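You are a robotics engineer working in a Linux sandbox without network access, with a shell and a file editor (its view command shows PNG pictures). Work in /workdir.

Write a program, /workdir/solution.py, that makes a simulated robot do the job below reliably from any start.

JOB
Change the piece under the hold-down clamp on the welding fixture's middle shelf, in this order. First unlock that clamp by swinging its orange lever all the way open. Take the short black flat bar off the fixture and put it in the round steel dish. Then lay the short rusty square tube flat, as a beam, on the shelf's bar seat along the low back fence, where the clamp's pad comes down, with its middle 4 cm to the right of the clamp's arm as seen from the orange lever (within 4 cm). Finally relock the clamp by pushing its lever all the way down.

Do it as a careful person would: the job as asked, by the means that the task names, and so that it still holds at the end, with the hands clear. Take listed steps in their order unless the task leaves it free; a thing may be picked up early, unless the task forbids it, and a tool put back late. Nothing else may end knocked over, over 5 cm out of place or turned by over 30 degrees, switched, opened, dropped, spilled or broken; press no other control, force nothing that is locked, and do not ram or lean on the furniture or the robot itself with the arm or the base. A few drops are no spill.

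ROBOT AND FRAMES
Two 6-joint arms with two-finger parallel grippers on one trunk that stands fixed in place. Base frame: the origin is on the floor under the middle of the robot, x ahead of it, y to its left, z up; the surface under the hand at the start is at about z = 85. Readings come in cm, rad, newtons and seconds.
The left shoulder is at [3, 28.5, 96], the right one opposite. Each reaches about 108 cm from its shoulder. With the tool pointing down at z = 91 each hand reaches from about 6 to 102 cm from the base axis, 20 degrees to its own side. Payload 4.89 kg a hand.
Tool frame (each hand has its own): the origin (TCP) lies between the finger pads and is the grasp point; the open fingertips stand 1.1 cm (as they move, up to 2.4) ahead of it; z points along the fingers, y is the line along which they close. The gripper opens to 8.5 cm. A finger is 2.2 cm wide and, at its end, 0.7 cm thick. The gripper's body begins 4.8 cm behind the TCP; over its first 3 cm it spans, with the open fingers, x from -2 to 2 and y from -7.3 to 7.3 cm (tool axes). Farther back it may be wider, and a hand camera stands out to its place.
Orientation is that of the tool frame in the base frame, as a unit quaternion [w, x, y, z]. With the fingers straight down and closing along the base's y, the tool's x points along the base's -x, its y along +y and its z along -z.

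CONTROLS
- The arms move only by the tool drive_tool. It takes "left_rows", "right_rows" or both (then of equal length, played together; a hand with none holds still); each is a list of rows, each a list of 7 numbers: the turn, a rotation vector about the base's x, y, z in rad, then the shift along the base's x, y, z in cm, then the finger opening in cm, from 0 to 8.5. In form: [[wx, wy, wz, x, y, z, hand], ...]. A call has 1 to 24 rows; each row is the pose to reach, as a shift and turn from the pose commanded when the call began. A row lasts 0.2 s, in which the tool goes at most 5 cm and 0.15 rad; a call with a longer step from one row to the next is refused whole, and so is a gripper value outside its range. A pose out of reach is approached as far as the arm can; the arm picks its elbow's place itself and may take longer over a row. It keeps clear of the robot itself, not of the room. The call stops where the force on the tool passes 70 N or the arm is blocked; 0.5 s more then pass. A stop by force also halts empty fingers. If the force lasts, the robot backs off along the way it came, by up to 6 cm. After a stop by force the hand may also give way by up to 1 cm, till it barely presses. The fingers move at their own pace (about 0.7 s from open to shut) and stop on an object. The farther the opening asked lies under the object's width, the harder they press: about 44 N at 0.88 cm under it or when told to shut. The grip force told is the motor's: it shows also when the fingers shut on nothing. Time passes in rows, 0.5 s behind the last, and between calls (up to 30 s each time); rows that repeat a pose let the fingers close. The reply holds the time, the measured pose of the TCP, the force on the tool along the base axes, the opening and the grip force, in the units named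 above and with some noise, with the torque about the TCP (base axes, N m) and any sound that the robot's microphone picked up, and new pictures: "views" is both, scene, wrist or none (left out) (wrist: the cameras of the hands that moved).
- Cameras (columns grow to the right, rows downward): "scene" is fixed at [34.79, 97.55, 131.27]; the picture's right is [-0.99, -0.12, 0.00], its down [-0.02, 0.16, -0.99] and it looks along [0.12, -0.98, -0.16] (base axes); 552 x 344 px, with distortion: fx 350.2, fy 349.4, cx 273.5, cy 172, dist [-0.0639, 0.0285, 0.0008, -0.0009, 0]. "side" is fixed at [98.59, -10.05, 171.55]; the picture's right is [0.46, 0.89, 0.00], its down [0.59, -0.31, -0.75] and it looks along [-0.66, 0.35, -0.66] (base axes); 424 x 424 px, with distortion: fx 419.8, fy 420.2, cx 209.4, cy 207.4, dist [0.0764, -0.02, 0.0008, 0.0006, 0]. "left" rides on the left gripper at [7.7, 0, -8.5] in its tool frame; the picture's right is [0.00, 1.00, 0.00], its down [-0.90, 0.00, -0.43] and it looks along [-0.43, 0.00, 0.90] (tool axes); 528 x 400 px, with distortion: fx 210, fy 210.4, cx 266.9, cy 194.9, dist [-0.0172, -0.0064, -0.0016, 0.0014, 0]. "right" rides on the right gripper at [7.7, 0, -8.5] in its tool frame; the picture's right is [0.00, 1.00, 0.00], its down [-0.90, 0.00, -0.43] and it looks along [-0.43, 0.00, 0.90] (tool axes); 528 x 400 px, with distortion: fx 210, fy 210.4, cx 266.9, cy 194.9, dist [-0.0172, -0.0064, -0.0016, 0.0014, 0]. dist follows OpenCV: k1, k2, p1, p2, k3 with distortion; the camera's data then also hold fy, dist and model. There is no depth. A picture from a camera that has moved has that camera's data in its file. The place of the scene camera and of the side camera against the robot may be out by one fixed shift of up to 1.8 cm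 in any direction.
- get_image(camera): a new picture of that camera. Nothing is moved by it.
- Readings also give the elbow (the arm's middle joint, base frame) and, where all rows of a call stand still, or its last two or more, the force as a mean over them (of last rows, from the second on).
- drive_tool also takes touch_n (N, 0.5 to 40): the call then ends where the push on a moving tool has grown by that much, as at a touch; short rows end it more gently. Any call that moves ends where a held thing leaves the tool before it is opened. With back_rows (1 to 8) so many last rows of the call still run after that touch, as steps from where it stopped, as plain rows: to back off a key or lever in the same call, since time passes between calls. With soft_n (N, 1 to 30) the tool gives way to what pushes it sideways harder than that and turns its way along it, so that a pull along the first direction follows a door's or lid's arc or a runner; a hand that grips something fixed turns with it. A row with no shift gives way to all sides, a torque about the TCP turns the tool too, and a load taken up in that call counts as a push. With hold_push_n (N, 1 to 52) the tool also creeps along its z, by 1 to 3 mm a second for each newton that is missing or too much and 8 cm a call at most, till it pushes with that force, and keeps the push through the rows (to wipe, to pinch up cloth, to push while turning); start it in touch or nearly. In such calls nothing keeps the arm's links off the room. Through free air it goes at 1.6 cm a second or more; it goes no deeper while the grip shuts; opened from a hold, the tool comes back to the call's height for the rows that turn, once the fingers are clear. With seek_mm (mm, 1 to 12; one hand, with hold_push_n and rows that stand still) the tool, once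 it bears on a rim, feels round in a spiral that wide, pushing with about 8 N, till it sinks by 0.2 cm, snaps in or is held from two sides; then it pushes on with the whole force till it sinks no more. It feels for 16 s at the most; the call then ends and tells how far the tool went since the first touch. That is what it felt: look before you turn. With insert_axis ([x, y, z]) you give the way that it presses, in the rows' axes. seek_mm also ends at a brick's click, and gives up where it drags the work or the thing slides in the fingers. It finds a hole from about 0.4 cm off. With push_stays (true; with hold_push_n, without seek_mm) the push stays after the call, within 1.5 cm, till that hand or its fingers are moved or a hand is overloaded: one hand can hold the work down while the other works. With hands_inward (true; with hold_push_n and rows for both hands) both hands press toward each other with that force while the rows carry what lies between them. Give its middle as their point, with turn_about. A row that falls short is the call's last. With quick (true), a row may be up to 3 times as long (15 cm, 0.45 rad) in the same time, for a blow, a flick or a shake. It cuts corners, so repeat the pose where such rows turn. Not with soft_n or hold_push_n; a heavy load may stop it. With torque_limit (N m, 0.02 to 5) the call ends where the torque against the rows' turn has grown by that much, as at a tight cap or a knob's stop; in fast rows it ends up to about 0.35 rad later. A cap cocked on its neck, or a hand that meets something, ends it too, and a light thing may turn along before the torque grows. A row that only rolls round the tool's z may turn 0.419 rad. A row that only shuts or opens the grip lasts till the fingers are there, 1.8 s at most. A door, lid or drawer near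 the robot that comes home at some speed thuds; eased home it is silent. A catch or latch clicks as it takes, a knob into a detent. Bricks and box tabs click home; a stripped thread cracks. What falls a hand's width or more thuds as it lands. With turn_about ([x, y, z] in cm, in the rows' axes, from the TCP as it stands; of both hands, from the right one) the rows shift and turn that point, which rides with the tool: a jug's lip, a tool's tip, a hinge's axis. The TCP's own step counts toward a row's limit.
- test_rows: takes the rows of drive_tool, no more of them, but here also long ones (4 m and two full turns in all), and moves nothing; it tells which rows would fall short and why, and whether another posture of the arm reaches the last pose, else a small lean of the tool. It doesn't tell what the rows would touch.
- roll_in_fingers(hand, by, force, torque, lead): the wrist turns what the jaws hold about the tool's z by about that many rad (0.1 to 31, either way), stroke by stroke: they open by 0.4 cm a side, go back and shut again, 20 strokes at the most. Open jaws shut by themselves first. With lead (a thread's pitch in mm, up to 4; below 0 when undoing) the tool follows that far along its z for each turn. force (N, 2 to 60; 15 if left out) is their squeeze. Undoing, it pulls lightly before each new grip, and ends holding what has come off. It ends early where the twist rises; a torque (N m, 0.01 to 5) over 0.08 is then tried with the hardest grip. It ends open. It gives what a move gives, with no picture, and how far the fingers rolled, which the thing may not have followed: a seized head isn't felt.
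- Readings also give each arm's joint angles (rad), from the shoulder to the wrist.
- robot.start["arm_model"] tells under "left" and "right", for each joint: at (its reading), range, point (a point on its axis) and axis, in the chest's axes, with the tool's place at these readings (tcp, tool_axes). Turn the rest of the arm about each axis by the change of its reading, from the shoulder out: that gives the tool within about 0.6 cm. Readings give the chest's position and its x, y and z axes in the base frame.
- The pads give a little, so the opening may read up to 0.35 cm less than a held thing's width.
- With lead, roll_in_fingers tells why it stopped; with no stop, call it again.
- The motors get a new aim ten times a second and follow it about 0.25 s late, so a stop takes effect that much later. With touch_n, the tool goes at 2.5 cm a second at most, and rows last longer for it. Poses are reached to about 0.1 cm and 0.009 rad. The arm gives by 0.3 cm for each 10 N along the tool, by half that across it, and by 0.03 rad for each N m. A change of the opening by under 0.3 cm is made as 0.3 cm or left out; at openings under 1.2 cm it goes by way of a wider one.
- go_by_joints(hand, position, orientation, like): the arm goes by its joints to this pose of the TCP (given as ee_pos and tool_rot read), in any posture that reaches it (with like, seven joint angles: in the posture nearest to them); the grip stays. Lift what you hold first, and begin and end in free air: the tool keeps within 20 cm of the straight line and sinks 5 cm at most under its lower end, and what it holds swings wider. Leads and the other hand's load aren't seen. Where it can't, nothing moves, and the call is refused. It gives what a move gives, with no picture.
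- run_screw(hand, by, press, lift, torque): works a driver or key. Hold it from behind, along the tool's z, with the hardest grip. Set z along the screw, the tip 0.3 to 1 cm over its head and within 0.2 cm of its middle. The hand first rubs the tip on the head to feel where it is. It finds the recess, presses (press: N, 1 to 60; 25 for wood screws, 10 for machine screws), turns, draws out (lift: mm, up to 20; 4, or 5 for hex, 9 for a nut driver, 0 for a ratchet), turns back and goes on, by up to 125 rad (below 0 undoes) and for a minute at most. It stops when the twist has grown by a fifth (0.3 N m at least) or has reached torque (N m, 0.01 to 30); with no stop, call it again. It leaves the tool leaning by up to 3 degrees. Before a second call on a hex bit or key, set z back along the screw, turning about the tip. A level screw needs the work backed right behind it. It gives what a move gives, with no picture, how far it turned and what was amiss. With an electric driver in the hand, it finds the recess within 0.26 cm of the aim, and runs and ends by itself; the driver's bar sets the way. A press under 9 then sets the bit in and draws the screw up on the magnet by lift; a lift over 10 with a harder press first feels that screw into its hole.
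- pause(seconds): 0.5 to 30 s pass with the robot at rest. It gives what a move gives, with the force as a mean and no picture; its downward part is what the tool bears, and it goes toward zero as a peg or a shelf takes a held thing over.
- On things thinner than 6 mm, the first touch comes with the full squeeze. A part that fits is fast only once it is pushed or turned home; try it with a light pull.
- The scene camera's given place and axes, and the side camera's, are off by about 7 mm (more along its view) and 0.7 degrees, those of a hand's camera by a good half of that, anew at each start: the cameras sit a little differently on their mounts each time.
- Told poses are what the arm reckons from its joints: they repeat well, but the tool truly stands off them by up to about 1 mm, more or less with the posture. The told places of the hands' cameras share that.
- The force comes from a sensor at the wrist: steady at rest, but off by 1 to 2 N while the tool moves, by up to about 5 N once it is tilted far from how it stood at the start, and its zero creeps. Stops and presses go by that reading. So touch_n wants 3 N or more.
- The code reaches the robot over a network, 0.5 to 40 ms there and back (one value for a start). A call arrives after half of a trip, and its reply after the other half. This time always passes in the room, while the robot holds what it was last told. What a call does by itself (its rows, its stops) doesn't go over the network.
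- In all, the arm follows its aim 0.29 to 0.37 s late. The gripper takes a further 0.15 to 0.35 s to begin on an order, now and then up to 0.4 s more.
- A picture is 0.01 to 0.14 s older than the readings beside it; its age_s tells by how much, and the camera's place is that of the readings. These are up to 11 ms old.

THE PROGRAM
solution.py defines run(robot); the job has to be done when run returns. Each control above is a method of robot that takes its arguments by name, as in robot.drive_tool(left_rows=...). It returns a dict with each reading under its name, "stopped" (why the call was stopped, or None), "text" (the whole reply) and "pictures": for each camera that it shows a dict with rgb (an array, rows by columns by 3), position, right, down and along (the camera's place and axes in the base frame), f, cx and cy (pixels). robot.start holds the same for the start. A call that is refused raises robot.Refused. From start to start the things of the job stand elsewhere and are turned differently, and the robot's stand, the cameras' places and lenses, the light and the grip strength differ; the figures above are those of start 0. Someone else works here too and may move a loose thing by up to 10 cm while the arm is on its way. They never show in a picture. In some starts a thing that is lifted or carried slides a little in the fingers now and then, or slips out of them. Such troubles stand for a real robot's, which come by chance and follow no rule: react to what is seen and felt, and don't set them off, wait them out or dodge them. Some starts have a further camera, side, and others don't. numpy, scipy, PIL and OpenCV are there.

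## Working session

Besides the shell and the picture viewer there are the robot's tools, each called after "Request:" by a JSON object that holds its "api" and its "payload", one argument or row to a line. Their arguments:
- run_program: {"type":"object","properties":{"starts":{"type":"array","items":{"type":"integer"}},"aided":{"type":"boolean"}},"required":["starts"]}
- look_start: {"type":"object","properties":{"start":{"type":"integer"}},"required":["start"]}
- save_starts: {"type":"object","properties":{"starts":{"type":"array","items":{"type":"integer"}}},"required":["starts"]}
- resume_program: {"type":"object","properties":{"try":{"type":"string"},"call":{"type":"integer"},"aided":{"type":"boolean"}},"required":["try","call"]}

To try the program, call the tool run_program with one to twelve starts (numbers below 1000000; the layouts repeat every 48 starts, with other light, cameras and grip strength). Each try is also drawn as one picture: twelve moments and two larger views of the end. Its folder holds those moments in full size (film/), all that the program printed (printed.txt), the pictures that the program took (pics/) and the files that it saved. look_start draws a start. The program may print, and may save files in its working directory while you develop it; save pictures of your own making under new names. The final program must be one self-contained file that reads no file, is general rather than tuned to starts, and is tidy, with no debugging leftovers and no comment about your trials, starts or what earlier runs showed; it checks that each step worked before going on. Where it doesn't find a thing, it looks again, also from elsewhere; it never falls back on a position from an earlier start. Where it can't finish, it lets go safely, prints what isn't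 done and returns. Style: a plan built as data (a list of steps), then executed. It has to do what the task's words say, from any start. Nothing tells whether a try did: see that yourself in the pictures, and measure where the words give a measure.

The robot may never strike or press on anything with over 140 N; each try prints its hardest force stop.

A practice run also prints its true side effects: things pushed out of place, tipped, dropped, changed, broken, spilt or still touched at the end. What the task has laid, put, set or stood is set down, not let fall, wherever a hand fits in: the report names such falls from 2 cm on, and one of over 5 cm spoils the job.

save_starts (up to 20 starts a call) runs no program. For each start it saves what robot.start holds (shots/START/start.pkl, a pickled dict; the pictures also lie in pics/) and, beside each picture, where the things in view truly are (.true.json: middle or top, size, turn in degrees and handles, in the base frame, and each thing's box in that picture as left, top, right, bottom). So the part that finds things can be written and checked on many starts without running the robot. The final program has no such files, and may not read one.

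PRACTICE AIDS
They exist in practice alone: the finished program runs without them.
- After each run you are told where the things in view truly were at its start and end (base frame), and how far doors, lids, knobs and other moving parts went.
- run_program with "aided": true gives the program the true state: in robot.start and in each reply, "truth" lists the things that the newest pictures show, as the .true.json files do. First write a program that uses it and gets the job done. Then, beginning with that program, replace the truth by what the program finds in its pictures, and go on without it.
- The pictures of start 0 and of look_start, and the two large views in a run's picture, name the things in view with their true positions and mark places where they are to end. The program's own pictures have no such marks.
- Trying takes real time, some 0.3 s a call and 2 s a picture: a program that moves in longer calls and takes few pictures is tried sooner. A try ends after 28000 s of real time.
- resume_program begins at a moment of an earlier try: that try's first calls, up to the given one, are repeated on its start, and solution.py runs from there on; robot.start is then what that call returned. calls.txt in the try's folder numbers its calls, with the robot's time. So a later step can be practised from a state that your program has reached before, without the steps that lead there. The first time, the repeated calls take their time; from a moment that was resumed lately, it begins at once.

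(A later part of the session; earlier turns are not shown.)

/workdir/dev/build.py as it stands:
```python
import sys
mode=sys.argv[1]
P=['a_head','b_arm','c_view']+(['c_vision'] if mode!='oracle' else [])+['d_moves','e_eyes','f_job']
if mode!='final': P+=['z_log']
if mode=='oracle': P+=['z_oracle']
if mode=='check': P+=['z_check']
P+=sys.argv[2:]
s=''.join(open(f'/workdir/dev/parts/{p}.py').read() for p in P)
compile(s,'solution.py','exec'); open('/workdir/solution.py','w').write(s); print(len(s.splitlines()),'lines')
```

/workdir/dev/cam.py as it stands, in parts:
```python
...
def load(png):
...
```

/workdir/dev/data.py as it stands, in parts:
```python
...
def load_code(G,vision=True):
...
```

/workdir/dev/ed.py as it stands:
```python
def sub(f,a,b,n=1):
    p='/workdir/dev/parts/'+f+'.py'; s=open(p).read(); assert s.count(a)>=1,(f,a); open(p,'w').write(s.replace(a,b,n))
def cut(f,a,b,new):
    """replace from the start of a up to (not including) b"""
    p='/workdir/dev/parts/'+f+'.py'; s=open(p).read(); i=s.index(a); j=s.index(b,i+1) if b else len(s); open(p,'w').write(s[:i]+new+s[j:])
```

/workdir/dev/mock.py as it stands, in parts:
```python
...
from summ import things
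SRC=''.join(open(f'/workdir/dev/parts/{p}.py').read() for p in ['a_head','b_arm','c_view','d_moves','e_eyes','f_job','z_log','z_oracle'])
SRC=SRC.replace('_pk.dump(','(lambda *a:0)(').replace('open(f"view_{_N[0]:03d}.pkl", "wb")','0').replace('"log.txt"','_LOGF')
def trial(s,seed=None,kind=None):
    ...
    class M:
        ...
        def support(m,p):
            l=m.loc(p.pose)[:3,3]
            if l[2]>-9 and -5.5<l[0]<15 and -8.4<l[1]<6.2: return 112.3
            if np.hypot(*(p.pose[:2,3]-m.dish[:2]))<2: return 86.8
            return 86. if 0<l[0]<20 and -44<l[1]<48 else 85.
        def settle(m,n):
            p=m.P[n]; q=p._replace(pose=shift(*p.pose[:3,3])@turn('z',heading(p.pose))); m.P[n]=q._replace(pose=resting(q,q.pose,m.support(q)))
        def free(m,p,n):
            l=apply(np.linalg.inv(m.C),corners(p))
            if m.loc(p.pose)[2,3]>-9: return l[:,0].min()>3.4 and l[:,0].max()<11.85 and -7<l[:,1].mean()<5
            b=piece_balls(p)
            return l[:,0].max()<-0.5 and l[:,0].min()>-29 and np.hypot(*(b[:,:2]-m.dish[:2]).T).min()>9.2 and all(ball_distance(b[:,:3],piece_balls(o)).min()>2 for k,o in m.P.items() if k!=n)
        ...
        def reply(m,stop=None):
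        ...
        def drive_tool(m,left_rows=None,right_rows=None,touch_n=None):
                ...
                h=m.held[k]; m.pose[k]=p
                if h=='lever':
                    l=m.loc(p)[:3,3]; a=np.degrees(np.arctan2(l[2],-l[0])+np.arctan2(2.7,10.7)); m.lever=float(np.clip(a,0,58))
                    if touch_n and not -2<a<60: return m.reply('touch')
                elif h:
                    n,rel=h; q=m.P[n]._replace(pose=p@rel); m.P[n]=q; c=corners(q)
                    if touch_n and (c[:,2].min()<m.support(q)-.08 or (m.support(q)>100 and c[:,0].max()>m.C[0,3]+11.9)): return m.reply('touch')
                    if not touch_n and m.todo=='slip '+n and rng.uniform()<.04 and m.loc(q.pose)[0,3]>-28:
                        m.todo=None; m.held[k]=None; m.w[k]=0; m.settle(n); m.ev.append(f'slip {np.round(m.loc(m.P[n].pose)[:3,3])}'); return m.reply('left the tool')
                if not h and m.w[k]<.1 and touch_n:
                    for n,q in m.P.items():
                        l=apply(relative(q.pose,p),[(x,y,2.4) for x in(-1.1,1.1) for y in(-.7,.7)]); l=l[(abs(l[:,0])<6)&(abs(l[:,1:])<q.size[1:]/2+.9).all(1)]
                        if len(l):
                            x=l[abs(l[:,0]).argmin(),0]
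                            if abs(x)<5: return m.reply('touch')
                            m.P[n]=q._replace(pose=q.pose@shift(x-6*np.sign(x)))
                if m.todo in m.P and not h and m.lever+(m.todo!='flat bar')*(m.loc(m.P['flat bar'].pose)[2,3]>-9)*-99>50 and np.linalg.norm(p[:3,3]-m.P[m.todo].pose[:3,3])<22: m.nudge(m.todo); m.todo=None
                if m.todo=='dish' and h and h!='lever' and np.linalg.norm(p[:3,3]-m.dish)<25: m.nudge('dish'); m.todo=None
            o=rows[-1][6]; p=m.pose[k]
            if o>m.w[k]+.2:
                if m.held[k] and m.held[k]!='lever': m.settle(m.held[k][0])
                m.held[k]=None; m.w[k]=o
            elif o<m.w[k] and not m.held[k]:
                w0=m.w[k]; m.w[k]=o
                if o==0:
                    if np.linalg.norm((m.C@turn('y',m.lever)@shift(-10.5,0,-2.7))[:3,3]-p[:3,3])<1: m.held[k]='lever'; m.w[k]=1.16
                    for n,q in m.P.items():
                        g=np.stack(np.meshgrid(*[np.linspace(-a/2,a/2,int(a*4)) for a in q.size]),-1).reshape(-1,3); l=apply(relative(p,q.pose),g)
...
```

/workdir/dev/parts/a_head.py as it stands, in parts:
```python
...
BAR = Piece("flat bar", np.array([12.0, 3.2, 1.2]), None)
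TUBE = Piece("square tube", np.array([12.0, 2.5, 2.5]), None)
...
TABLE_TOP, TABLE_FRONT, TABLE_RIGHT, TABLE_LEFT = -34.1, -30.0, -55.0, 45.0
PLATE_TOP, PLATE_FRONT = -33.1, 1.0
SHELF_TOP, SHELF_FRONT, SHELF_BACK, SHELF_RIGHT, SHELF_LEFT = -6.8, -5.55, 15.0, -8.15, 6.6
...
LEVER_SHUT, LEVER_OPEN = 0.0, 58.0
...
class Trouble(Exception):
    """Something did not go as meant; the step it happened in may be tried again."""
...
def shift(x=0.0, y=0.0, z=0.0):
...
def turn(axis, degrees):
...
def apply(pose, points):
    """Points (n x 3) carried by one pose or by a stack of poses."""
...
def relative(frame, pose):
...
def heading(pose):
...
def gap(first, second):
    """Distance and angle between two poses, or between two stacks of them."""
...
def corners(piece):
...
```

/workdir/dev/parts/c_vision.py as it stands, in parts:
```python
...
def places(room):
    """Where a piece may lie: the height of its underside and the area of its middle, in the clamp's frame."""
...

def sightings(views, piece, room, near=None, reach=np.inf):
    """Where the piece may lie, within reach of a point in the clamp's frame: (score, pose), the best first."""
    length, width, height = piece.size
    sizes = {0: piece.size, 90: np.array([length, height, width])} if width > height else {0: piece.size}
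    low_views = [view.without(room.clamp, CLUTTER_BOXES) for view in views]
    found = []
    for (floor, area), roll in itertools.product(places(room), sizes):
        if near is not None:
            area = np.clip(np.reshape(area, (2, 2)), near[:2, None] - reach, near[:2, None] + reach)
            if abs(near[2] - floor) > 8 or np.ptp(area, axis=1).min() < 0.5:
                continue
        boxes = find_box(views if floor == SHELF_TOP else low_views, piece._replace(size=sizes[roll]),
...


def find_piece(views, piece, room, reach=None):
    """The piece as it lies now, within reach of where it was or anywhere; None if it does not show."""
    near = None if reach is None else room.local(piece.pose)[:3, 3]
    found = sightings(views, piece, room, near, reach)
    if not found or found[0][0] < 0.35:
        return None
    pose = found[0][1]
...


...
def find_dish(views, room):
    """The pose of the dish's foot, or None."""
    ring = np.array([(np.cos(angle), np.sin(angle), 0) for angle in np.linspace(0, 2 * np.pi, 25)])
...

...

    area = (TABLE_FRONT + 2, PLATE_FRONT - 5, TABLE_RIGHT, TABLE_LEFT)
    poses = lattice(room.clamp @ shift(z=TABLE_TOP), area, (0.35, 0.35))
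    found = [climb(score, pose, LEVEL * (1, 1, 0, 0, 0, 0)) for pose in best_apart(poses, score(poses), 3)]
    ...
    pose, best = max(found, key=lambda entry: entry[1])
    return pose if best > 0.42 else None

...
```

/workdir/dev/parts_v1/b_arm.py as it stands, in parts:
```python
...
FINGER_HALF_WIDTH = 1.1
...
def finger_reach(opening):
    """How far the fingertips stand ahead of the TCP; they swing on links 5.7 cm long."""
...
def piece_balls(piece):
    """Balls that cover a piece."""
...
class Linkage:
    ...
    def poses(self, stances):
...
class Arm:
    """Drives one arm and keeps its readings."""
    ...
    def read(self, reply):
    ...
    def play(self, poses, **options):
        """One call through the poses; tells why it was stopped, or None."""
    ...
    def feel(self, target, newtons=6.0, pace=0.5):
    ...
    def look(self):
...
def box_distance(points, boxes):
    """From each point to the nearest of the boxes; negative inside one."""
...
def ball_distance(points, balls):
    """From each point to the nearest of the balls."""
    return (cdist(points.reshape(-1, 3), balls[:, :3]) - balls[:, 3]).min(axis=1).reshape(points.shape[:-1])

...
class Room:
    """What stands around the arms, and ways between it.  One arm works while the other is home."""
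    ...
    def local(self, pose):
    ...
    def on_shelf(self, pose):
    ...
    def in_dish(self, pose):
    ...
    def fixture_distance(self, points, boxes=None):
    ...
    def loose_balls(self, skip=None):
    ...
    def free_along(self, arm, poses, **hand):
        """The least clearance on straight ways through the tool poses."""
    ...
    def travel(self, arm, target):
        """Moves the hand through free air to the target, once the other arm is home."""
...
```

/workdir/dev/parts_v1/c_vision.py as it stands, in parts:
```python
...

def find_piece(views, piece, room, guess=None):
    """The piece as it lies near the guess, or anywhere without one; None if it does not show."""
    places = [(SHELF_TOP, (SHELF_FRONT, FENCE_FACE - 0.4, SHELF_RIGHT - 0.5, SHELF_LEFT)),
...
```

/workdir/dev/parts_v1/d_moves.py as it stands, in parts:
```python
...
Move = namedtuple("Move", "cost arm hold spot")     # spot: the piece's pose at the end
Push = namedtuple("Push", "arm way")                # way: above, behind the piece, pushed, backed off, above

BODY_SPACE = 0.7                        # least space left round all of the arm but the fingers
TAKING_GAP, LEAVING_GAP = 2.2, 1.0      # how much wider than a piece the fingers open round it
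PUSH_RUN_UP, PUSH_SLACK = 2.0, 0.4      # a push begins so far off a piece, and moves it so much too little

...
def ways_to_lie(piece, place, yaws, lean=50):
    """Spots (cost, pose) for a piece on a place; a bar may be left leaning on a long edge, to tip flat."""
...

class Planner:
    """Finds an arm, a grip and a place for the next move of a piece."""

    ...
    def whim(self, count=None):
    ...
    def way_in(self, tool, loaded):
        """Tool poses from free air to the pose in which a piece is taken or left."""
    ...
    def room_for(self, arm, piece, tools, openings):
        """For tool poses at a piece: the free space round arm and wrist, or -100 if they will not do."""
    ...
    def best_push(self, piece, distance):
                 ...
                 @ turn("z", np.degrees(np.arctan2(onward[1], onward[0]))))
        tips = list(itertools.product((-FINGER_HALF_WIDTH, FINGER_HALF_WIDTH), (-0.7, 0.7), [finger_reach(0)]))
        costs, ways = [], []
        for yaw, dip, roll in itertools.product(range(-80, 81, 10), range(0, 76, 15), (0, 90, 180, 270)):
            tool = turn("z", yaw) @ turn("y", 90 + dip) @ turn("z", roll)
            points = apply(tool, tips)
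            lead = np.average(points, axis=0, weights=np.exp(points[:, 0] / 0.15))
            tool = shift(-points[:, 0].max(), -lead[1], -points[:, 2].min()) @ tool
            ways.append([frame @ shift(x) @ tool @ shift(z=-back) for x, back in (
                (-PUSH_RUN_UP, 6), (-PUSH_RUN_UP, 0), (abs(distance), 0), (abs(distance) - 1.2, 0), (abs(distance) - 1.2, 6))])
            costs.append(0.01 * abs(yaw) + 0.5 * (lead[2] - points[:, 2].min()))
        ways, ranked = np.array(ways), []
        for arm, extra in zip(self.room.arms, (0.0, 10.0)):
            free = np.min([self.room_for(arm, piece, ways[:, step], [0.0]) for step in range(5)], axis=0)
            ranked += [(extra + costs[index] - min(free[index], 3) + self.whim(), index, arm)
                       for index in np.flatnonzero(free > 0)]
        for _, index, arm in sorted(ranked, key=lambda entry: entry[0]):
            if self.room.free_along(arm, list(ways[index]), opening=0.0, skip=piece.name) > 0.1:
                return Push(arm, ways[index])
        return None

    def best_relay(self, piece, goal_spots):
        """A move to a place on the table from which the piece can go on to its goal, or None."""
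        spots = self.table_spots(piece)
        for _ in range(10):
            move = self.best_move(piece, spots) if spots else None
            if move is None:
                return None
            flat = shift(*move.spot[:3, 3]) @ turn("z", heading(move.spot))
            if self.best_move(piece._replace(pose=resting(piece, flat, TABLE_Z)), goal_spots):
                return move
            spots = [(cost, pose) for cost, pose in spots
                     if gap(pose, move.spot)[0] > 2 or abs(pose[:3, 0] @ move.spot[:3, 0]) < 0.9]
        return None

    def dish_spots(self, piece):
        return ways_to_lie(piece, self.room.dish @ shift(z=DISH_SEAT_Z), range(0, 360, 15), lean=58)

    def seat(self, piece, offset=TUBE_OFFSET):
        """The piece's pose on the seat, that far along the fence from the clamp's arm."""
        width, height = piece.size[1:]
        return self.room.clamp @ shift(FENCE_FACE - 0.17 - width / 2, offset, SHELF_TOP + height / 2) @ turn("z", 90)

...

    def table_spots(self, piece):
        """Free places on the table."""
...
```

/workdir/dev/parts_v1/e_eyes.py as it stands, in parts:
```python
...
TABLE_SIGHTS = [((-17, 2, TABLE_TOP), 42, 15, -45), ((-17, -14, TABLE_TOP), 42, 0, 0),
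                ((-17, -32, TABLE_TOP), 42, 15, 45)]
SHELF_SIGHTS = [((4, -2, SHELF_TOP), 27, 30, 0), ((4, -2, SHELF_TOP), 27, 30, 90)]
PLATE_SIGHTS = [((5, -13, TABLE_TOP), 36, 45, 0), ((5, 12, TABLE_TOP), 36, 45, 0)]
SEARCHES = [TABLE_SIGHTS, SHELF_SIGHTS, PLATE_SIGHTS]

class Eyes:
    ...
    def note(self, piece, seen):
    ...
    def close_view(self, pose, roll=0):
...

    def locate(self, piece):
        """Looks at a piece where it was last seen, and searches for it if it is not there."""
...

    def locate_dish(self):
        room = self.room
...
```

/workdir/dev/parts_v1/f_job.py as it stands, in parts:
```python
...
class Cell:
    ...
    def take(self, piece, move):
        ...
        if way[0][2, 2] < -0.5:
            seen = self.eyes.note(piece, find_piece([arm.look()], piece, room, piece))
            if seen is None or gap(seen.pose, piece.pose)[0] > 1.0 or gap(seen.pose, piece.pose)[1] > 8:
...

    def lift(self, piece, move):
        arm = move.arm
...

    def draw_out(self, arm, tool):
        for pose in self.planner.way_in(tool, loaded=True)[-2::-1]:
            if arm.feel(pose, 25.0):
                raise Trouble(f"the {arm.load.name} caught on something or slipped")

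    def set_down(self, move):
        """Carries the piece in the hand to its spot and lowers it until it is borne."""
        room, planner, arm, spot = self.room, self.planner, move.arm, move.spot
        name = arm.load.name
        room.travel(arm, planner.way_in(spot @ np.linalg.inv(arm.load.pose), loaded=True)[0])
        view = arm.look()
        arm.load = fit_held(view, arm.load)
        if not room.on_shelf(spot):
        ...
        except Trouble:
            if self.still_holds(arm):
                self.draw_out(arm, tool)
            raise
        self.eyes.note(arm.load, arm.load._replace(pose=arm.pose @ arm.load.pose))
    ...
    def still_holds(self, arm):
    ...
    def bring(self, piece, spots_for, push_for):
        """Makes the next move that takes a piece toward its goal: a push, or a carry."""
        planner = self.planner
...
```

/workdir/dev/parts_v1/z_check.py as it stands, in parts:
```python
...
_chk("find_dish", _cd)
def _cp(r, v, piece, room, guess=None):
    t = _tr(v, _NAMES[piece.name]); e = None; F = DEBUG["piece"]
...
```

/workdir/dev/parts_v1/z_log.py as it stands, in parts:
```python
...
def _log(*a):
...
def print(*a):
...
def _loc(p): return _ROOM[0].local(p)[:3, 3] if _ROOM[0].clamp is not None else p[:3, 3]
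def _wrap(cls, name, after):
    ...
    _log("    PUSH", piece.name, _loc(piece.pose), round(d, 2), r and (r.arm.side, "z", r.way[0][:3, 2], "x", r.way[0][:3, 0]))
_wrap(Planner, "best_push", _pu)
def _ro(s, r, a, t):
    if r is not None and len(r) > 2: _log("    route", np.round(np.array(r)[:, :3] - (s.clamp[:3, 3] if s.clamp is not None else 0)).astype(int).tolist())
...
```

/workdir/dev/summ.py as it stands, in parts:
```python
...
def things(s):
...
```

```bash
cd /workdir; export OMP_NUM_THREADS=1 OPENBLAS_NUM_THREADS=1; python - <<'E'
import sys; sys.path.insert(0,'/workdir/dev')
from ed import *
# ---- vision
sub('c_vision','''    area = (TABLE_FRONT + 2, PLATE_FRONT - 5, TABLE_RIGHT, TABLE_LEFT)
''','''    area = np.array([(TABLE_FRONT + 2, PLATE_FRONT - 6), (TABLE_RIGHT, TABLE_LEFT)])
    if room.dish is not None:
        area[1] = room.local(room.dish)[1, 3] + np.array([-11, 11])
''')
sub('c_vision','"""The pose of the dish\'s foot, or None."""','"""The pose of the dish\'s foot, near where it was if that is known; or None."""')
sub('c_vision','return pose if best > 0.42 else None','return pose if best > 0.45 else None')
sub('c_vision','''    for (floor, area), roll in itertools.product(places(room), sizes):
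        if near is not None:
''','''    near = None if reach is None else room.local(piece.pose)[:3, 3]
    for (floor, area), roll in itertools.product(places(room), sizes):
        if reach is not None:
''')
sub('c_vision','''def sightings(views, piece, room, near=None, reach=np.inf):
    """Where the piece may lie, within reach of a point in the clamp's frame: (score, pose), the best first."""''',
'''def sightings(views, piece, room, reach=None):
    """Where the piece may lie now, within reach of where it was or anywhere: (score, pose), the best first."""''')
sub('c_vision','''    """The piece as it lies now, within reach of where it was or anywhere; None if it does not show."""
    near = None if reach is None else room.local(piece.pose)[:3, 3]
    found = sightings(views, piece, room, near, reach)
''','''    """The piece as it lies now; None if it does not show."""
    found = sightings(views, piece, room, reach)
''')
# ---- eyes
cut('e_eyes','    def locate(self, piece):','    def locate_dish','''    def confirm(self, piece, sure=True):
        """Looks closely at where a piece is thought to be; twice, unless it surely was there and still is."""
        room = self.room
        self.note(piece, piece)
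        views = [self.close_view(piece.pose)]
        if room.in_dish(piece.pose):
            room.dish = find_dish(views, room)
        seen = find_piece(views, piece, room, reach=10)
        if seen is None or not sure or gap(seen.pose, piece.pose)[0] > 2:
            piece = self.note(piece, seen or piece)
            views.append(self.close_view(piece.pose, roll=45))
            seen = find_piece(views, piece, room, reach=6)
        return self.note(piece, seen)

    def locate(self, piece):
        """Looks at a piece where it was last seen, and searches for it if it is not there."""
        room, leads = self.room, []
        if piece.name in room.pieces and self.confirm(room.pieces[piece.name]):
            return room.pieces[piece.name]
        for sights, least in SEARCHES:
            leads = sorted(leads + sightings(self.views(sights), piece, room), key=lambda lead: -lead[0])
            for _ in range(3):
                if leads and leads[0][0] > least:
                    pose = leads[0][1]
                    if self.confirm(piece._replace(pose=pose), sure=False):
                        return room.pieces[piece.name]
                    leads = [lead for lead in leads if gap(lead[1], pose)[0] > 5]
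        raise Trouble(f"the {piece.name} is nowhere to be seen")

''')
sub('e_eyes','SEARCHES = [TABLE_SIGHTS, SHELF_SIGHTS, PLATE_SIGHTS]','''# Where to search for a lost piece, and the score from which a sighting is then followed up.
SEARCHES = [(TABLE_SIGHTS, 0.38), (SHELF_SIGHTS, 0.38), (PLATE_SIGHTS, 0.27)]''')
# ---- planner
sub('d_moves','''Push = namedtuple("Push", "arm way")                # way: above, behind the piece, pushed, backed off, above
''','''Push = namedtuple("Push", "arm way")                # way: above, behind the piece, pushed, backed off, above
Drag = namedtuple("Drag", "arm way")                # way: above, on the piece, dragged, above
''')
sub('d_moves','''class Planner:
''','''def fingertips(tool, way):
    """The corners of the shut fingertips, and the point of them that leads when the tool goes that way."""
    points = apply(tool, list(itertools.product((-FINGER_HALF_WIDTH, FINGER_HALF_WIDTH), (-0.7, 0.7), [finger_reach(0)])))
    return points, np.average(points, axis=0, weights=np.exp(points @ way / 0.15))


class Planner:
''')
cut('d_moves','        tips = list(itertools','    def best_relay','''        costs, ways = [], []
        for yaw, dip, roll in itertools.product(range(-80, 81, 10), range(0, 76, 15), (0, 90, 180, 270)):
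            tool = turn("z", yaw) @ turn("y", 90 + dip) @ turn("z", roll)
            points, lead = fingertips(tool, (1, 0, 0))
            tool = shift(-points[:, 0].max(), -lead[1], -points[:, 2].min()) @ tool
            ways.append([frame @ shift(x) @ tool @ shift(z=-back) for x, back in (
                (-PUSH_RUN_UP, 6), (-PUSH_RUN_UP, 0), (abs(distance), 0), (abs(distance) - 1.2, 0), (abs(distance) - 1.2, 6))])
            costs.append(0.01 * abs(yaw) + 0.5 * (lead[2] - points[:, 2].min()))
        best = self.best_stroke(piece, np.array(ways), costs)
        return best and Push(*best)

    def best_stroke(self, piece, ways, costs):
        """The arm, and the cheapest of some ways for its shut fingers at a piece that is free; or None."""
        ranked = []
        for arm, extra in zip(self.room.arms, (0.0, 10.0)):
            free = np.min([self.room_for(arm, piece, tools, [0.0]) for tools in ways.swapaxes(0, 1)], axis=0)
            ranked += [(extra + costs[index] - min(free[index], 3) + self.whim(), index, arm)
                       for index in np.flatnonzero(free > 0)]
        for _, index, arm in sorted(ranked, key=lambda entry: entry[0]):
            if self.room.free_along(arm, list(ways[index]), opening=0.0, skip=piece.name) > 0.1:
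                return arm, ways[index]
        return None

    def free_shifts(self, piece):
        """Shifts that slide a piece toward a place where it is easy to take, the most useful first."""
        room, balls = self.room, piece_balls(piece)
        low = apply(np.linalg.inv(room.clamp), corners(piece))[:, 2].min()
        boxes, others = [box for box in room.boxes() if box[5] > low + 0.3], room.loose_balls(skip=piece.name)
        havens = [room.clamp @ shift(*SHELF_HAVEN)] if room.on_shelf(piece.pose) else self.free_places(piece)
        shifts = []
        for haven, angle in itertools.product(havens, (0, -25, 25, -50, 50, -70, 70)):
            way = (haven - piece.pose)[:3, 3] * (1, 1, 0)
            step = turn("z", angle)[:3, :3] @ way * min(np.cos(np.radians(angle)), 8 / (np.linalg.norm(way) + 0.1))
            points = balls[:, :3] + np.linspace(0, 1, 9)[:, None, None] * step
            free = (np.minimum(room.fixture_distance(points, boxes), ball_distance(points, others)) - balls[:, 3]).min(axis=1)
            if np.linalg.norm(step) > 1.0 and free.min() > min(0.3, free[0] - 0.2):
                shifts.append((np.linalg.norm(way - step) + 3 * self.whim(), shift(*step)))
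        return [step for _, step in sorted(shifts, key=lambda entry: entry[0])]

    def best_drag(self, piece):
        """A way for the shut fingers to bear on a piece's top and drag it into the open; or None."""
        top = np.abs(piece.pose[2, 1:3]) @ piece.size[1:] / 2
        costs, tools = [], []
        for along, yaw, dip, roll in itertools.product((0, -2.5, 2.5, -4.8, 4.8), range(-90, 91, 30),
                                                       (15, 30, 45, 65, 90), (0, 90, 180, 270)):
            tool = turn("z", yaw) @ turn("y", 90 + dip) @ turn("z", roll)
            points, lead = fingertips(tool, (0, 0, -1))
            spot = apply(piece.pose, [(along, 0, 0)])[0] + (0, 0, top)
            tools.append(shift(*spot - (*lead[:2], points[:, 2].min())) @ tool)
            costs.append(0.4 * abs(along) + 0.003 * abs(yaw) + 0.01 * (90 - dip))
        tools = np.array(tools)
        above = shift(z=1.5) @ tools @ shift(z=-3)
        for step in self.free_shifts(piece)[:5]:
            best = self.best_stroke(piece, np.stack([above, tools, step @ tools, step @ above], axis=1), costs)
            if best:
                return Drag(*best)
        return None

''')
cut('d_moves','    def table_spots(',None,'''    def free_places(self, piece):
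        """Places on the table with room all round, the best first."""
        others, found = self.room.loose_balls(skip=piece.name), []
        for x, y in itertools.product((-19, -14), range(-36, 25, 6)):
            place = self.room.clamp @ shift(x, y, TABLE_TOP)
            space = ball_distance(place[None, :3, 3], others)[0]
            if space > 10:
                found.append((0.3 * max(13 - space, 0) + 0.03 * abs(y + 12) + 0.1 * abs(x + 19), place))
        return [place for _, place in sorted(found, key=lambda entry: entry[0])]

    def table_spots(self, piece):
        return [(0.12 * rank + cost, pose) for rank, place in enumerate(self.free_places(piece)[:8])
                for cost, pose in ways_to_lie(piece, place, range(0, 360, 45))]
''')
sub('d_moves','''PUSH_RUN_UP, PUSH''','''SHELF_HAVEN = (8.5, -6.3, SHELF_TOP)    # the place on the shelf where a piece is easiest to take
PUSH_RUN_UP, PUSH''')
sub('b_arm','''    return (cdist(points.reshape(-1, 3), balls[:, :3]) - balls[:, 3]).min(axis=1).reshape(points.shape[:-1])''',
'''    distances = cdist(points.reshape(-1, 3), balls[:, :3]) - balls[:, 3]
    return distances.min(axis=1, initial=100.0).reshape(points.shape[:-1])''')
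# ---- job
sub('f_job','find_piece([arm.look()], piece, room, piece))','find_piece([arm.look()], piece, room, reach=6))')
sub('f_job','''    def lift(self, piece, move):''','''    def drag(self, piece, drag):
        """Bears lightly on a piece with the shut fingers and slides it over what it lies on."""
        arm, (above, on, dragged, clear) = drag
        arm.opening = 0.0
        self.room.travel(arm, above)
        if arm.feel(shift(z=1.2) @ on) or not arm.feel(shift(z=-0.7) @ on, 5.0, 0.12):
            arm.feel(above, 15.0)
            raise Trouble(f"the fingers did not come to bear on the {piece.name}")
        arm.play([shift(z=-0.15) @ arm.aim] * 3)
        start = arm.aim
        arm.feel(shift(*(dragged - on)[:3, 3]) @ start, 15.0)
        self.eyes.note(piece, piece._replace(pose=shift(*(arm.aim - start)[:2, 3]) @ piece.pose))
        arm.feel(shift(*(clear - dragged)[:3, 3]) @ arm.aim, 25.0)

    def lift(self, piece, move):''')
cut('f_job','    def draw_out(','    def set_down','''    def draw_out(self, arm, tool):
        """Takes the hand out from a piece's place: with the piece, or straight back if that has slipped."""
        name = arm.load.name
        caught = self.still_holds(arm) and any(arm.feel(pose, 25.0)
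                                               for pose in self.planner.way_in(tool, loaded=True)[-2::-1])
        if not self.still_holds(arm):
            arm.feel(arm.aim @ shift(z=-5), 15.0)
            raise Trouble(f"the {name} has to be taken again")
        if caught:
            raise Trouble(f"the {name} caught on something")

''')
sub('f_job','''            if self.still_holds(arm):
                self.draw_out(arm, tool)
            raise''','''            self.draw_out(arm, tool)
            raise''')
sub('f_job','''        if move is None:
            raise Trouble(f"no hand can take the {piece.name} where it lies")
        self.lift(piece, move)
        return self.set_down(move)''','''        if move:
            self.lift(piece, move)
            return self.set_down(move)
        drag = planner.best_drag(piece)
        if drag is None:
            raise Trouble(f"no hand can get at the {piece.name} where it lies")
        return self.drag(piece, drag)''')
sub('f_job','a push, or a carry.','a push, a carry or a drag.')
sub('z_check','def _cp(r, v, piece, room, guess=None):','def _cp(r, v, piece, room, reach=None):')
sub('z_oracle','''def find_piece(views, piece, room, guess=None):
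''','''def sightings(views, piece, room, reach=None):
    r = find_piece(views, piece, room); return [(1, r.pose)] if r else []
def find_piece(views, piece, room, reach=None):
    guess = piece if reach else None
''')
sub('z_log','_wrap(Planner, "best_push", _pu)','''_wrap(Planner, "best_push", _pu)
_wrap(Planner, "best_drag", lambda s, r, piece: _log("    DRAG", piece.name, _loc(piece.pose), r and (r.arm.side, "on", _loc(r.way[1]), "by", (r.way[2] - r.way[1])[:3, 3], "z", r.way[0][:3, 2], "x", r.way[0][:3, 0])))''')
# mock: drag model + plate
s=open('/workdir/dev/mock.py').read()
s=s.replace('''                if not h and m.w[k]<.1 and touch_n:
''','''                if not h and m.w[k]<.1 and touch_n:
                    on=getattr(m,'on',None)
                    if on and p[2,3]<on[1][2,3]+.1:
                        m.P[on[0]]=m.P[on[0]]._replace(pose=shift(*(p-on[1])[:2,3])@on[2]); continue
                    if on: m.settle(on[0]); m.on=None; continue
                    if touch_n==5:
                        for n,q in m.P.items():
                            l=apply(relative(q.pose,p),[(x,y,2.4) for x in(-1.1,1.1) for y in(-.7,.7)])
                            if (abs(l)<q.size/2).all(1).any(): m.on=(n,p,q.pose); return m.reply('touch')
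                        continue
''').replace('return 86. if 0<l[0]<20','return 86. if 1<l[0]<20').replace("m.held[k]=None; m.w[k]=0; m.settle(n);","m.held[k]=None; m.w[k]=0; m.scatter(n);")
s=s.replace('''        def free(m,p,n):''','''        def scatter(m,n):
            q=m.P[n]
            for _ in range(200):
                m.P[n]=q._replace(pose=shift(*rng.normal(0,2.5,2))@shift(*q.pose[:3,3])@turn('z',heading(q.pose)+rng.normal(0,35))); m.settle(n)
                b=piece_balls(m.P[n]); l=apply(np.linalg.inv(m.C),b[:,:3])
                if (box_distance(l,G['FIXTURE_BOXES'][2:]+G['OPEN_CLAMP_BOXES'])>b[:,3]*.75).all() and l[:,0].mean()>-28 and (np.hypot(*(b[:,:2]-m.dish[:2]).T).min()>8.3 or b[0,2]>100): return
        def free(m,p,n):''')
open('/workdir/dev/mock.py','w').write(s)
E
python dev/build.py check; time python dev/mock.py 3 1 2>&1 | cut -c1-260 > /tmp/m3.txt; grep -c "^ok" /tmp/m3.txt; grep -v "^ok" /tmp/m3.txt | head -30
```

```text
1754 lines
42
FAIL 7 1 px55,24 slip flat bar ['slip [  6. -10. -32.]'] ['1x the left arm was held up: left the tool.', '1x The flat bar slipped out of the left hand.', '13x no hand can get at the flat bar where it lies.', '1x put the flat bar in the dish; lay the tube on th
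FAIL 11 1 px70,19 slip flat bar ['slip [  5. -11. -32.]'] ['1x the left arm was held up: left the tool.', '1x The flat bar slipped out of the left hand.', '13x no hand can get at the flat bar where it lies.', '1x put the flat bar in the dish; lay the tube on t
FAIL 21 1 px50,19 slip flat bar ['slip [  6.  -9. -32.]'] ['1x The flat bar slipped out of the left hand.', '1x the flat bar has to be taken again.', '13x no hand can get at the flat bar where it lies.', '1x put the flat bar in the dish; lay the tube on the ba
FAIL 25 1 px55,24 slip flat bar ['slip [  7. -17. -32.]'] ['1x the left arm was held up: left the tool.', '1x The flat bar slipped out of the left hand.', '12x no hand can get at the flat bar where it lies.', '1x put the flat bar in the dish; lay the tube on t
FAIL 26 1 px55,24 slip flat bar ['slip [  6. -10. -32.]'] ['1x The flat bar slipped out of the left hand.', '1x the flat bar has to be taken again.', '13x no hand can get at the flat bar where it lies.', '1x put the flat bar in the dish; lay the tube on the ba
FAIL 31 1 px55,24 slip flat bar ['slip [  7.  -9. -32.]'] ['1x The flat bar slipped out of the left hand.', '1x the flat bar has to be taken again.', '13x no hand can get at the flat bar where it lies.', '1x put the flat bar in the dish; lay the tube on the ba
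real	5m18.068s
user	9m55.956s
sys	0m13.889s
```

```bash
cd /workdir; export OMP_NUM_THREADS=1 OPENBLAS_NUM_THREADS=1; for s in 7 11 21 25 26 31; do grep "true flat" /tmp/mock_${s}_1.txt | tail -1; done; grep -h DRAG /tmp/mock_*_1.txt | grep -v None | cut -c1-220 | head; cat > dev/t21.py <<'E'
import sys,time; sys.path.insert(0,'/workdir/dev')
from data import *
from summ import things
G={}; load_code(G); globals().update(G)
def setup(s):
    class R: start=pickle.load(open(f'/workdir/shots/{s}/start.pkl','rb'))
    T=things(s); room=Room([Arm(R,'left'),Arm(R,'right')]); room.clamp=shift(*T['middle clamp lever']['pivot']); room.lever=LEVER_OPEN
    room.dish=shift(*T['steel parts dish']['centre'][:2],85); t=T['rusty tube end']; room.pieces[TUBE.name]=TUBE._replace(pose=shift(*t['centre'][:2],86.25)@turn('z',t['yaw']))
    return room,Planner(room)
if __name__=='__main__':
  for s,x,y,a in eval(sys.argv[1]):
    room,pl=setup(s); p=BAR._replace(pose=room.clamp@shift(x,y,-32.5)@turn('z',a)); room.pieces[p.name]=p
    t=time.time(); S=pl.free_shifts(p); d=pl.best_drag(p)
    print(s,x,y,a,[np.round(k[:2,3],1).tolist() for k in S[:5]],d and (d.arm.side,d.way[0][:3,2],(d.way[2]-d.way[1])[:2,3]),round(time.time()-t,1))
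E
```

```text
    true flat bar (array([  6.11, -10.35, -32.5 ]), np.float64(106.16044486665274), 0)
    true flat bar (array([  4.9 , -10.78, -32.5 ]), np.float64(110.34019386916059), 0)
    true flat bar (array([  6.39,  -9.49, -32.5 ]), np.float64(107.60409212145544), 0)
    true flat bar (array([  5.63,  -9.47, -32.5 ]), np.float64(118.72235215274523), 0)
    true flat bar (array([  5.8 ,  -9.58, -32.5 ]), np.float64(68.89618999179747), 0)
    true flat bar (array([  6.52,  -9.15, -32.5 ]), np.float64(70.7199065026823), 0)
    DRAG flat bar [  8.99  -9.72 -32.5 ] ('left', 'on', array([  6.03, -11.5 , -29.71]), 'by', array([-7.98,  0.05,  0.  ]), 'z', array([ 0.71,  0.  , -0.71]), 'x', array([-0.,  1., -0.]))
    DRAG flat bar [  1.01  -9.68 -32.5 ] ('left', 'on', array([ -0.03,  -9.07, -29.71]), 'by', array([-6.88,  4.02,  0.  ]), 'z', array([ 0.61, -0.35, -0.71]), 'x', array([-0.5 , -0.87,  0.  ]))
    DRAG flat bar [ -1.06 -16.83 -33.5 ] ('left', 'on', array([ -2.1 , -16.23, -30.71]), 'by', array([-7.91, -0.71,  0.  ]), 'z', array([ 0.61, -0.35, -0.71]), 'x', array([ 0.5 ,  0.87, -0.  ]))
    DRAG flat bar [  6.82  -9.32 -32.5 ] ('left', 'on', array([  6.44,  -6.88, -29.42]), 'by', array([ 0.35, -7.71,  0.  ]), 'z', array([ 0.71,  0.  , -0.71]), 'x', array([-0.71,  0.  , -0.71]))
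    DRAG flat bar [  7.18 -17.03 -32.5 ] ('left', 'on', array([  5.68, -17.9 , -30.09]), 'by', array([-2.17, -6.92,  0.  ]), 'z', array([ 0.75,  0.43, -0.5 ]), 'x', array([ 0.5 , -0.87,  0.  ]))
    DRAG flat bar [  5.01 -23.95 -32.5 ] ('left', 'on', array([  3.82, -21.51, -30.09]), 'by', array([-6.7 , -4.29,  0.  ]), 'z', array([ 0.87,  0.  , -0.5 ]), 'x', array([-0.,  1., -0.]))
    DRAG flat bar [ -1.69 -28.24 -33.5 ] ('left', 'on', array([ -2.49, -27.78, -30.42]), 'by', array([-6.11,  5.09,  0.  ]), 'z', array([ 0.61, -0.35, -0.71]), 'x', array([-0.61,  0.35, -0.71]))
    DRAG flat bar [ -7.8  -23.16 -33.5 ] ('left', 'on', array([ -8.15, -22.95, -30.43]), 'by', array([-6.07,  5.05,  0.  ]), 'z', array([ 0.37, -0.21, -0.91]), 'x', array([-0.5 , -0.87,  0.  ]))
    DRAG flat bar [  0.41 -10.13 -33.5 ] ('left', 'on', array([ -0.8 , -10.13, -30.71]), 'by', array([-5.73, -5.52,  0.  ]), 'z', array([ 0.71,  0.  , -0.71]), 'x', array([ 0., -1.,  0.]))
    DRAG flat bar [ 6.98 -2.93 -6.2 ] ('left', 'on', array([ 8.76, -7.38, -3.2 ]), 'by', array([ 1.52, -3.37,  0.  ]), 'z', array([ 0., -0., -1.]), 'x', array([-0.5 , -0.87,  0.  ]))
```

```bash
cd /workdir; export OMP_NUM_THREADS=1 OPENBLAS_NUM_THREADS=1; python - <<'E'
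import sys; sys.path.insert(0,'/workdir/dev')
from ed import *
cut('d_moves','            free = (np.minimum(room.fixture_distance(points, boxes)','        return [step for','''            free = (np.minimum(room.fixture_distance(points, boxes), ball_distance(points, others)) - balls[:, 3]).min(axis=1)
            graze = max(min(0.3, free[0]) - free.min(), 0)      # a piece swivels past what it grazes
            if np.linalg.norm(step) > 1.0 and graze < 1.5:
                shifts.append((np.linalg.norm(way - step) + 3 * graze + 3 * self.whim(), shift(*step)))
''')
E
python dev/t21.py "[(7,6.1,-10.35,106),(11,4.9,-10.8,110),(21,6.4,-9.5,107),(26,5.8,-9.6,69),(40,6,-10,90),(40,9,-15,10),(40,12,-17,90),(21,9,-20,80)]"
cat > dev/parts/z_drop.py <<'E'


# ================= DEV DROP: lets the piece fall once at a chosen point of its carry
_DROP = dict(DROPSPEC)
_play0 = Arm.play
def _play(self, poses, **options):
    if self.load is None or self.load.name not in _DROP or _ROOM[0].clamp is None or self.width < 1: return _play0(self, poses, **options)
    if not isinstance(_DROP[self.load.name], float):
        lo, hi = _DROP[self.load.name]; g = np.random.default_rng(int(abs(self.robot.start["left_ee_pos"][0] * 1e4 + self.robot.start["right_ee_pos"][1] * 1e2)))
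        _DROP[self.load.name] = float(g.uniform(lo, hi))
    way = np.cumsum(gap(np.array([self.aim] + list(poses[:-1])), np.array(poses))[0]); left = _DROP[self.load.name]
    if way[-1] < left:
        _DROP[self.load.name] = float(left - way[-1]); return _play0(self, poses, **options)
    k = int(np.argmax(way >= left)); del _DROP[self.load.name]
    _play0(self, poses[:k + 1]); _log("    INJECT drop of", self.load.name, "at", _loc(self.pose @ self.load.pose))
    self.opening = self.width + 1.5; _play0(self, [self.aim] * 4); self.opening = 0.0; _play0(self, [self.aim] * 5); self.aim = self.pose
    return "the held thing left the tool"
Arm.play = _play
E
cat > dev/drop.sh <<'E'
cd /workdir; sed "s/DROPSPEC/$1/" dev/parts/z_drop.py > dev/parts/z_x.py; python dev/build.py check z_x
E
sh dev/drop.sh '{"flat bar": (5, 22), "square tube": (25, 70)}'
```

```text
7 6.1 -10.35 106 [[-7.5, 2.8], [-7.8, 1.7], [-6.3, 4.8], [-7.0, 3.9], [-5.6, 5.7]] ('left', array([ 0.71,  0.  , -0.71]), array([-7.47,  2.76])) 1.3
11 4.9 -10.8 110 [[-7.4, 2.9], [-5.5, 5.8], [-7.0, 3.9], [-4.5, 5.2], [-7.4, 3.0]] ('left', array([ 0.71,  0.  , -0.71]), array([-7.41,  2.9 ])) 1.4
21 6.4 -9.5 107 [[-7.2, 3.4], [-8.0, -0.0], [-7.8, 1.7], [-7.5, 2.8], [-7.9, -0.6]] ('left', array([ 0.71,  0.  , -0.71]), array([-7.22,  3.36])) 1.2
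26 5.8 -9.6 69 [[-7.8, 1.8], [-6.3, 4.9], [-3.6, 7.1], [-7.9, 1.0], [-7.8, -1.6]] ('left', array([ 0.71,  0.  , -0.71]), array([-7.76,  1.82])) 1.3
40 6 -10 90 [[-7.5, 2.6], [-7.9, -0.8], [-6.8, -4.1], [-7.4, -3.0], [-8.0, 0.4]] ('left', array([ 0.71,  0.  , -0.71]), array([-7.51,  2.63])) 1.0
40 9 -15 10 [[-7.9, 1.0], [-7.9, -1.0], [-6.7, 4.3], [-7.6, -2.4], [-7.6, 2.4]] ('left', array([ 0.71,  0.  , -0.71]), array([-7.9 ,  1.03])) 0.9
40 12 -17 90 [[-8.0, -0.3], [-7.8, 1.5], [-7.3, 3.1], [-7.1, -3.6], [-6.5, 4.7]] ('left', array([ 0.43, -0.75, -0.5 ]), array([-7.96, -0.31])) 0.6
21 9 -20 80 [[-6.0, 5.2], [-3.2, 7.3], [-7.7, 2.2], [0.1, 8.0], [-7.9, -1.2]] ('left', array([ 0.43, -0.75, -0.5 ]), array([-6.02,  5.23])) 1.2
1773 lines
```

Request:
{"api": "run_program", "payload": {
  "starts": [7],
  "aided": true
}}

```text
start 7: the program ran to its end; ended at 806 s after 316 calls; force stops 0; side effects: flat bar was dropped, not set down; scrap end was dropped, not set down; picture: runs/019_start7/film.png
truly, at the start (base frame, cm): middle clamp lever middle [47.8, 23.8, 116.8], turned to -0.0 degrees (shut 0.0, open 58.0); flat bar middle [64.0, 20.0, 112.9], turned -90.0 degrees; steel parts dish middle [39.3, -21.0, 87.1], turned -85.0 degrees; rusty tube end middle [38.5, 31.3, 86.3], turned 36.0 degrees; crossbar seat top [65.4, 25.1, 112.3], turned -90.0 degrees; right clamp bar middle [61.3, -6.0, 138.7], turned to 0.0 degrees (shut -1.0, open 82.0); right push clamp lever middle [64.7, -13.6, 133.5], turned to 0.0 degrees (shut 0.0, open 98.0); middle clamp bar middle [61.4, 23.8, 118.2], turned to -0.0 degrees (shut -1.0, open 82.0); right clamp lever middle [62.9, -19.5, 138.7], turned to -0.0 degrees (shut 0.0, open 58.0); left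 clamp bar middle [61.3, 56.2, 138.1], turned to 0.0 degrees (shut -1.0, open 82.0); left push clamp plunger middle [66.1, 57.0, 133.6], slid to 1.21 (shut -0.1, open 1.4); foot plate middle [65.9, -2.6, 104.8], turned -90.0 degrees
truly, at the end (base frame, cm): middle clamp lever middle [47.8, 23.8, 116.8], turned to -0.0 degrees (shut 0.0, open 58.0); flat bar middle [39.3, -21.0, 87.0], turned -47.0 degrees; steel parts dish middle [39.3, -21.0, 87.1], turned -85.0 degrees; rusty tube end middle [65.3, 19.8, 113.6], turned -90.0 degrees; crossbar seat top [65.4, 25.1, 112.3], turned -90.0 degrees; left clamp bar middle [61.3, 56.2, 138.1], turned to -0.0 degrees (shut -1.0, open 82.0); left push clamp lever middle [62.1, 58.6, 133.6], turned to 98.0 degrees (shut 0.0, open 98.0); left clamp lever middle [62.9, 69.7, 138.1], turned to 0.0 degrees (shut 0.0, open 58.0); middle clamp bar middle [61.4, 23.8, 118.2], turned to 0.0 degrees (shut -1.0, open 82.0); right clamp lever middle [62.9, -19.5, 138.7], turned to 0.0 degrees (shut 0.0, open 58.0); foot plate middle [32.4, -40.0, 91.3], turned -90.0 degrees; foot plate middle [65.4, 51.8, 104.8], turned -90.0 degrees; foot plate middle [33.3, -40.2, 90.7], turned -90.0 degrees
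truly, parts that move: middle clamp lever turns from 0 (shut) to 58 (open) degrees: -0 at the start, -0 to 57.8 on the way, -0 at the end; right clamp bar turns from -1 (shut) to 82 (open) degrees: 0 at the start, 0 to 0 on the way, -0 at the end; right push clamp lever turns from 0 (shut) to 98 (open) degrees: 0 at the start, 0 to 0 on the way, 0 at the end; middle clamp bar turns from -1 (shut) to 82 (open) degrees: -0 at the start, -0 to 79.3 on the way, 0 at the end; right clamp lever turns from 0 (shut) to 58 (open) degrees: -0 at the start, -0 to -0 on the way, 0 at the end; left clamp bar turns from -1 (shut) to 82 (open) degrees: 0 at the start, 0 to 0 on the way, -0 at the end; left push clamp plunger slides from -1 (shut) to 14 (open) mm: 12.1 at the start, 12.1 to 12.1 on the way, 12.1 at the end; left push clamp lever turns from 0 (shut) to 98 (open) degrees: 98 at the start, 98 to 98 on the way, 98 at the end
Trying to put the flat bar in the dish: the left arm was held up: the held thing left the tool.
The flat bar slipped out of the left hand.
Trying to put the flat bar in the dish: the flat bar came to bear too high up.
Trying to lay the tube on the bar seat: the hand touched something on its way to the square tube.
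Trying to lay the tube on the bar seat: the left arm was held up: the held thing left the tool.
The square tube slipped out of the left hand.
Trying to lay the tube on the bar seat: the square tube is nowhere to be seen.
clock 805.5 calls 316 cpu 147.2
```

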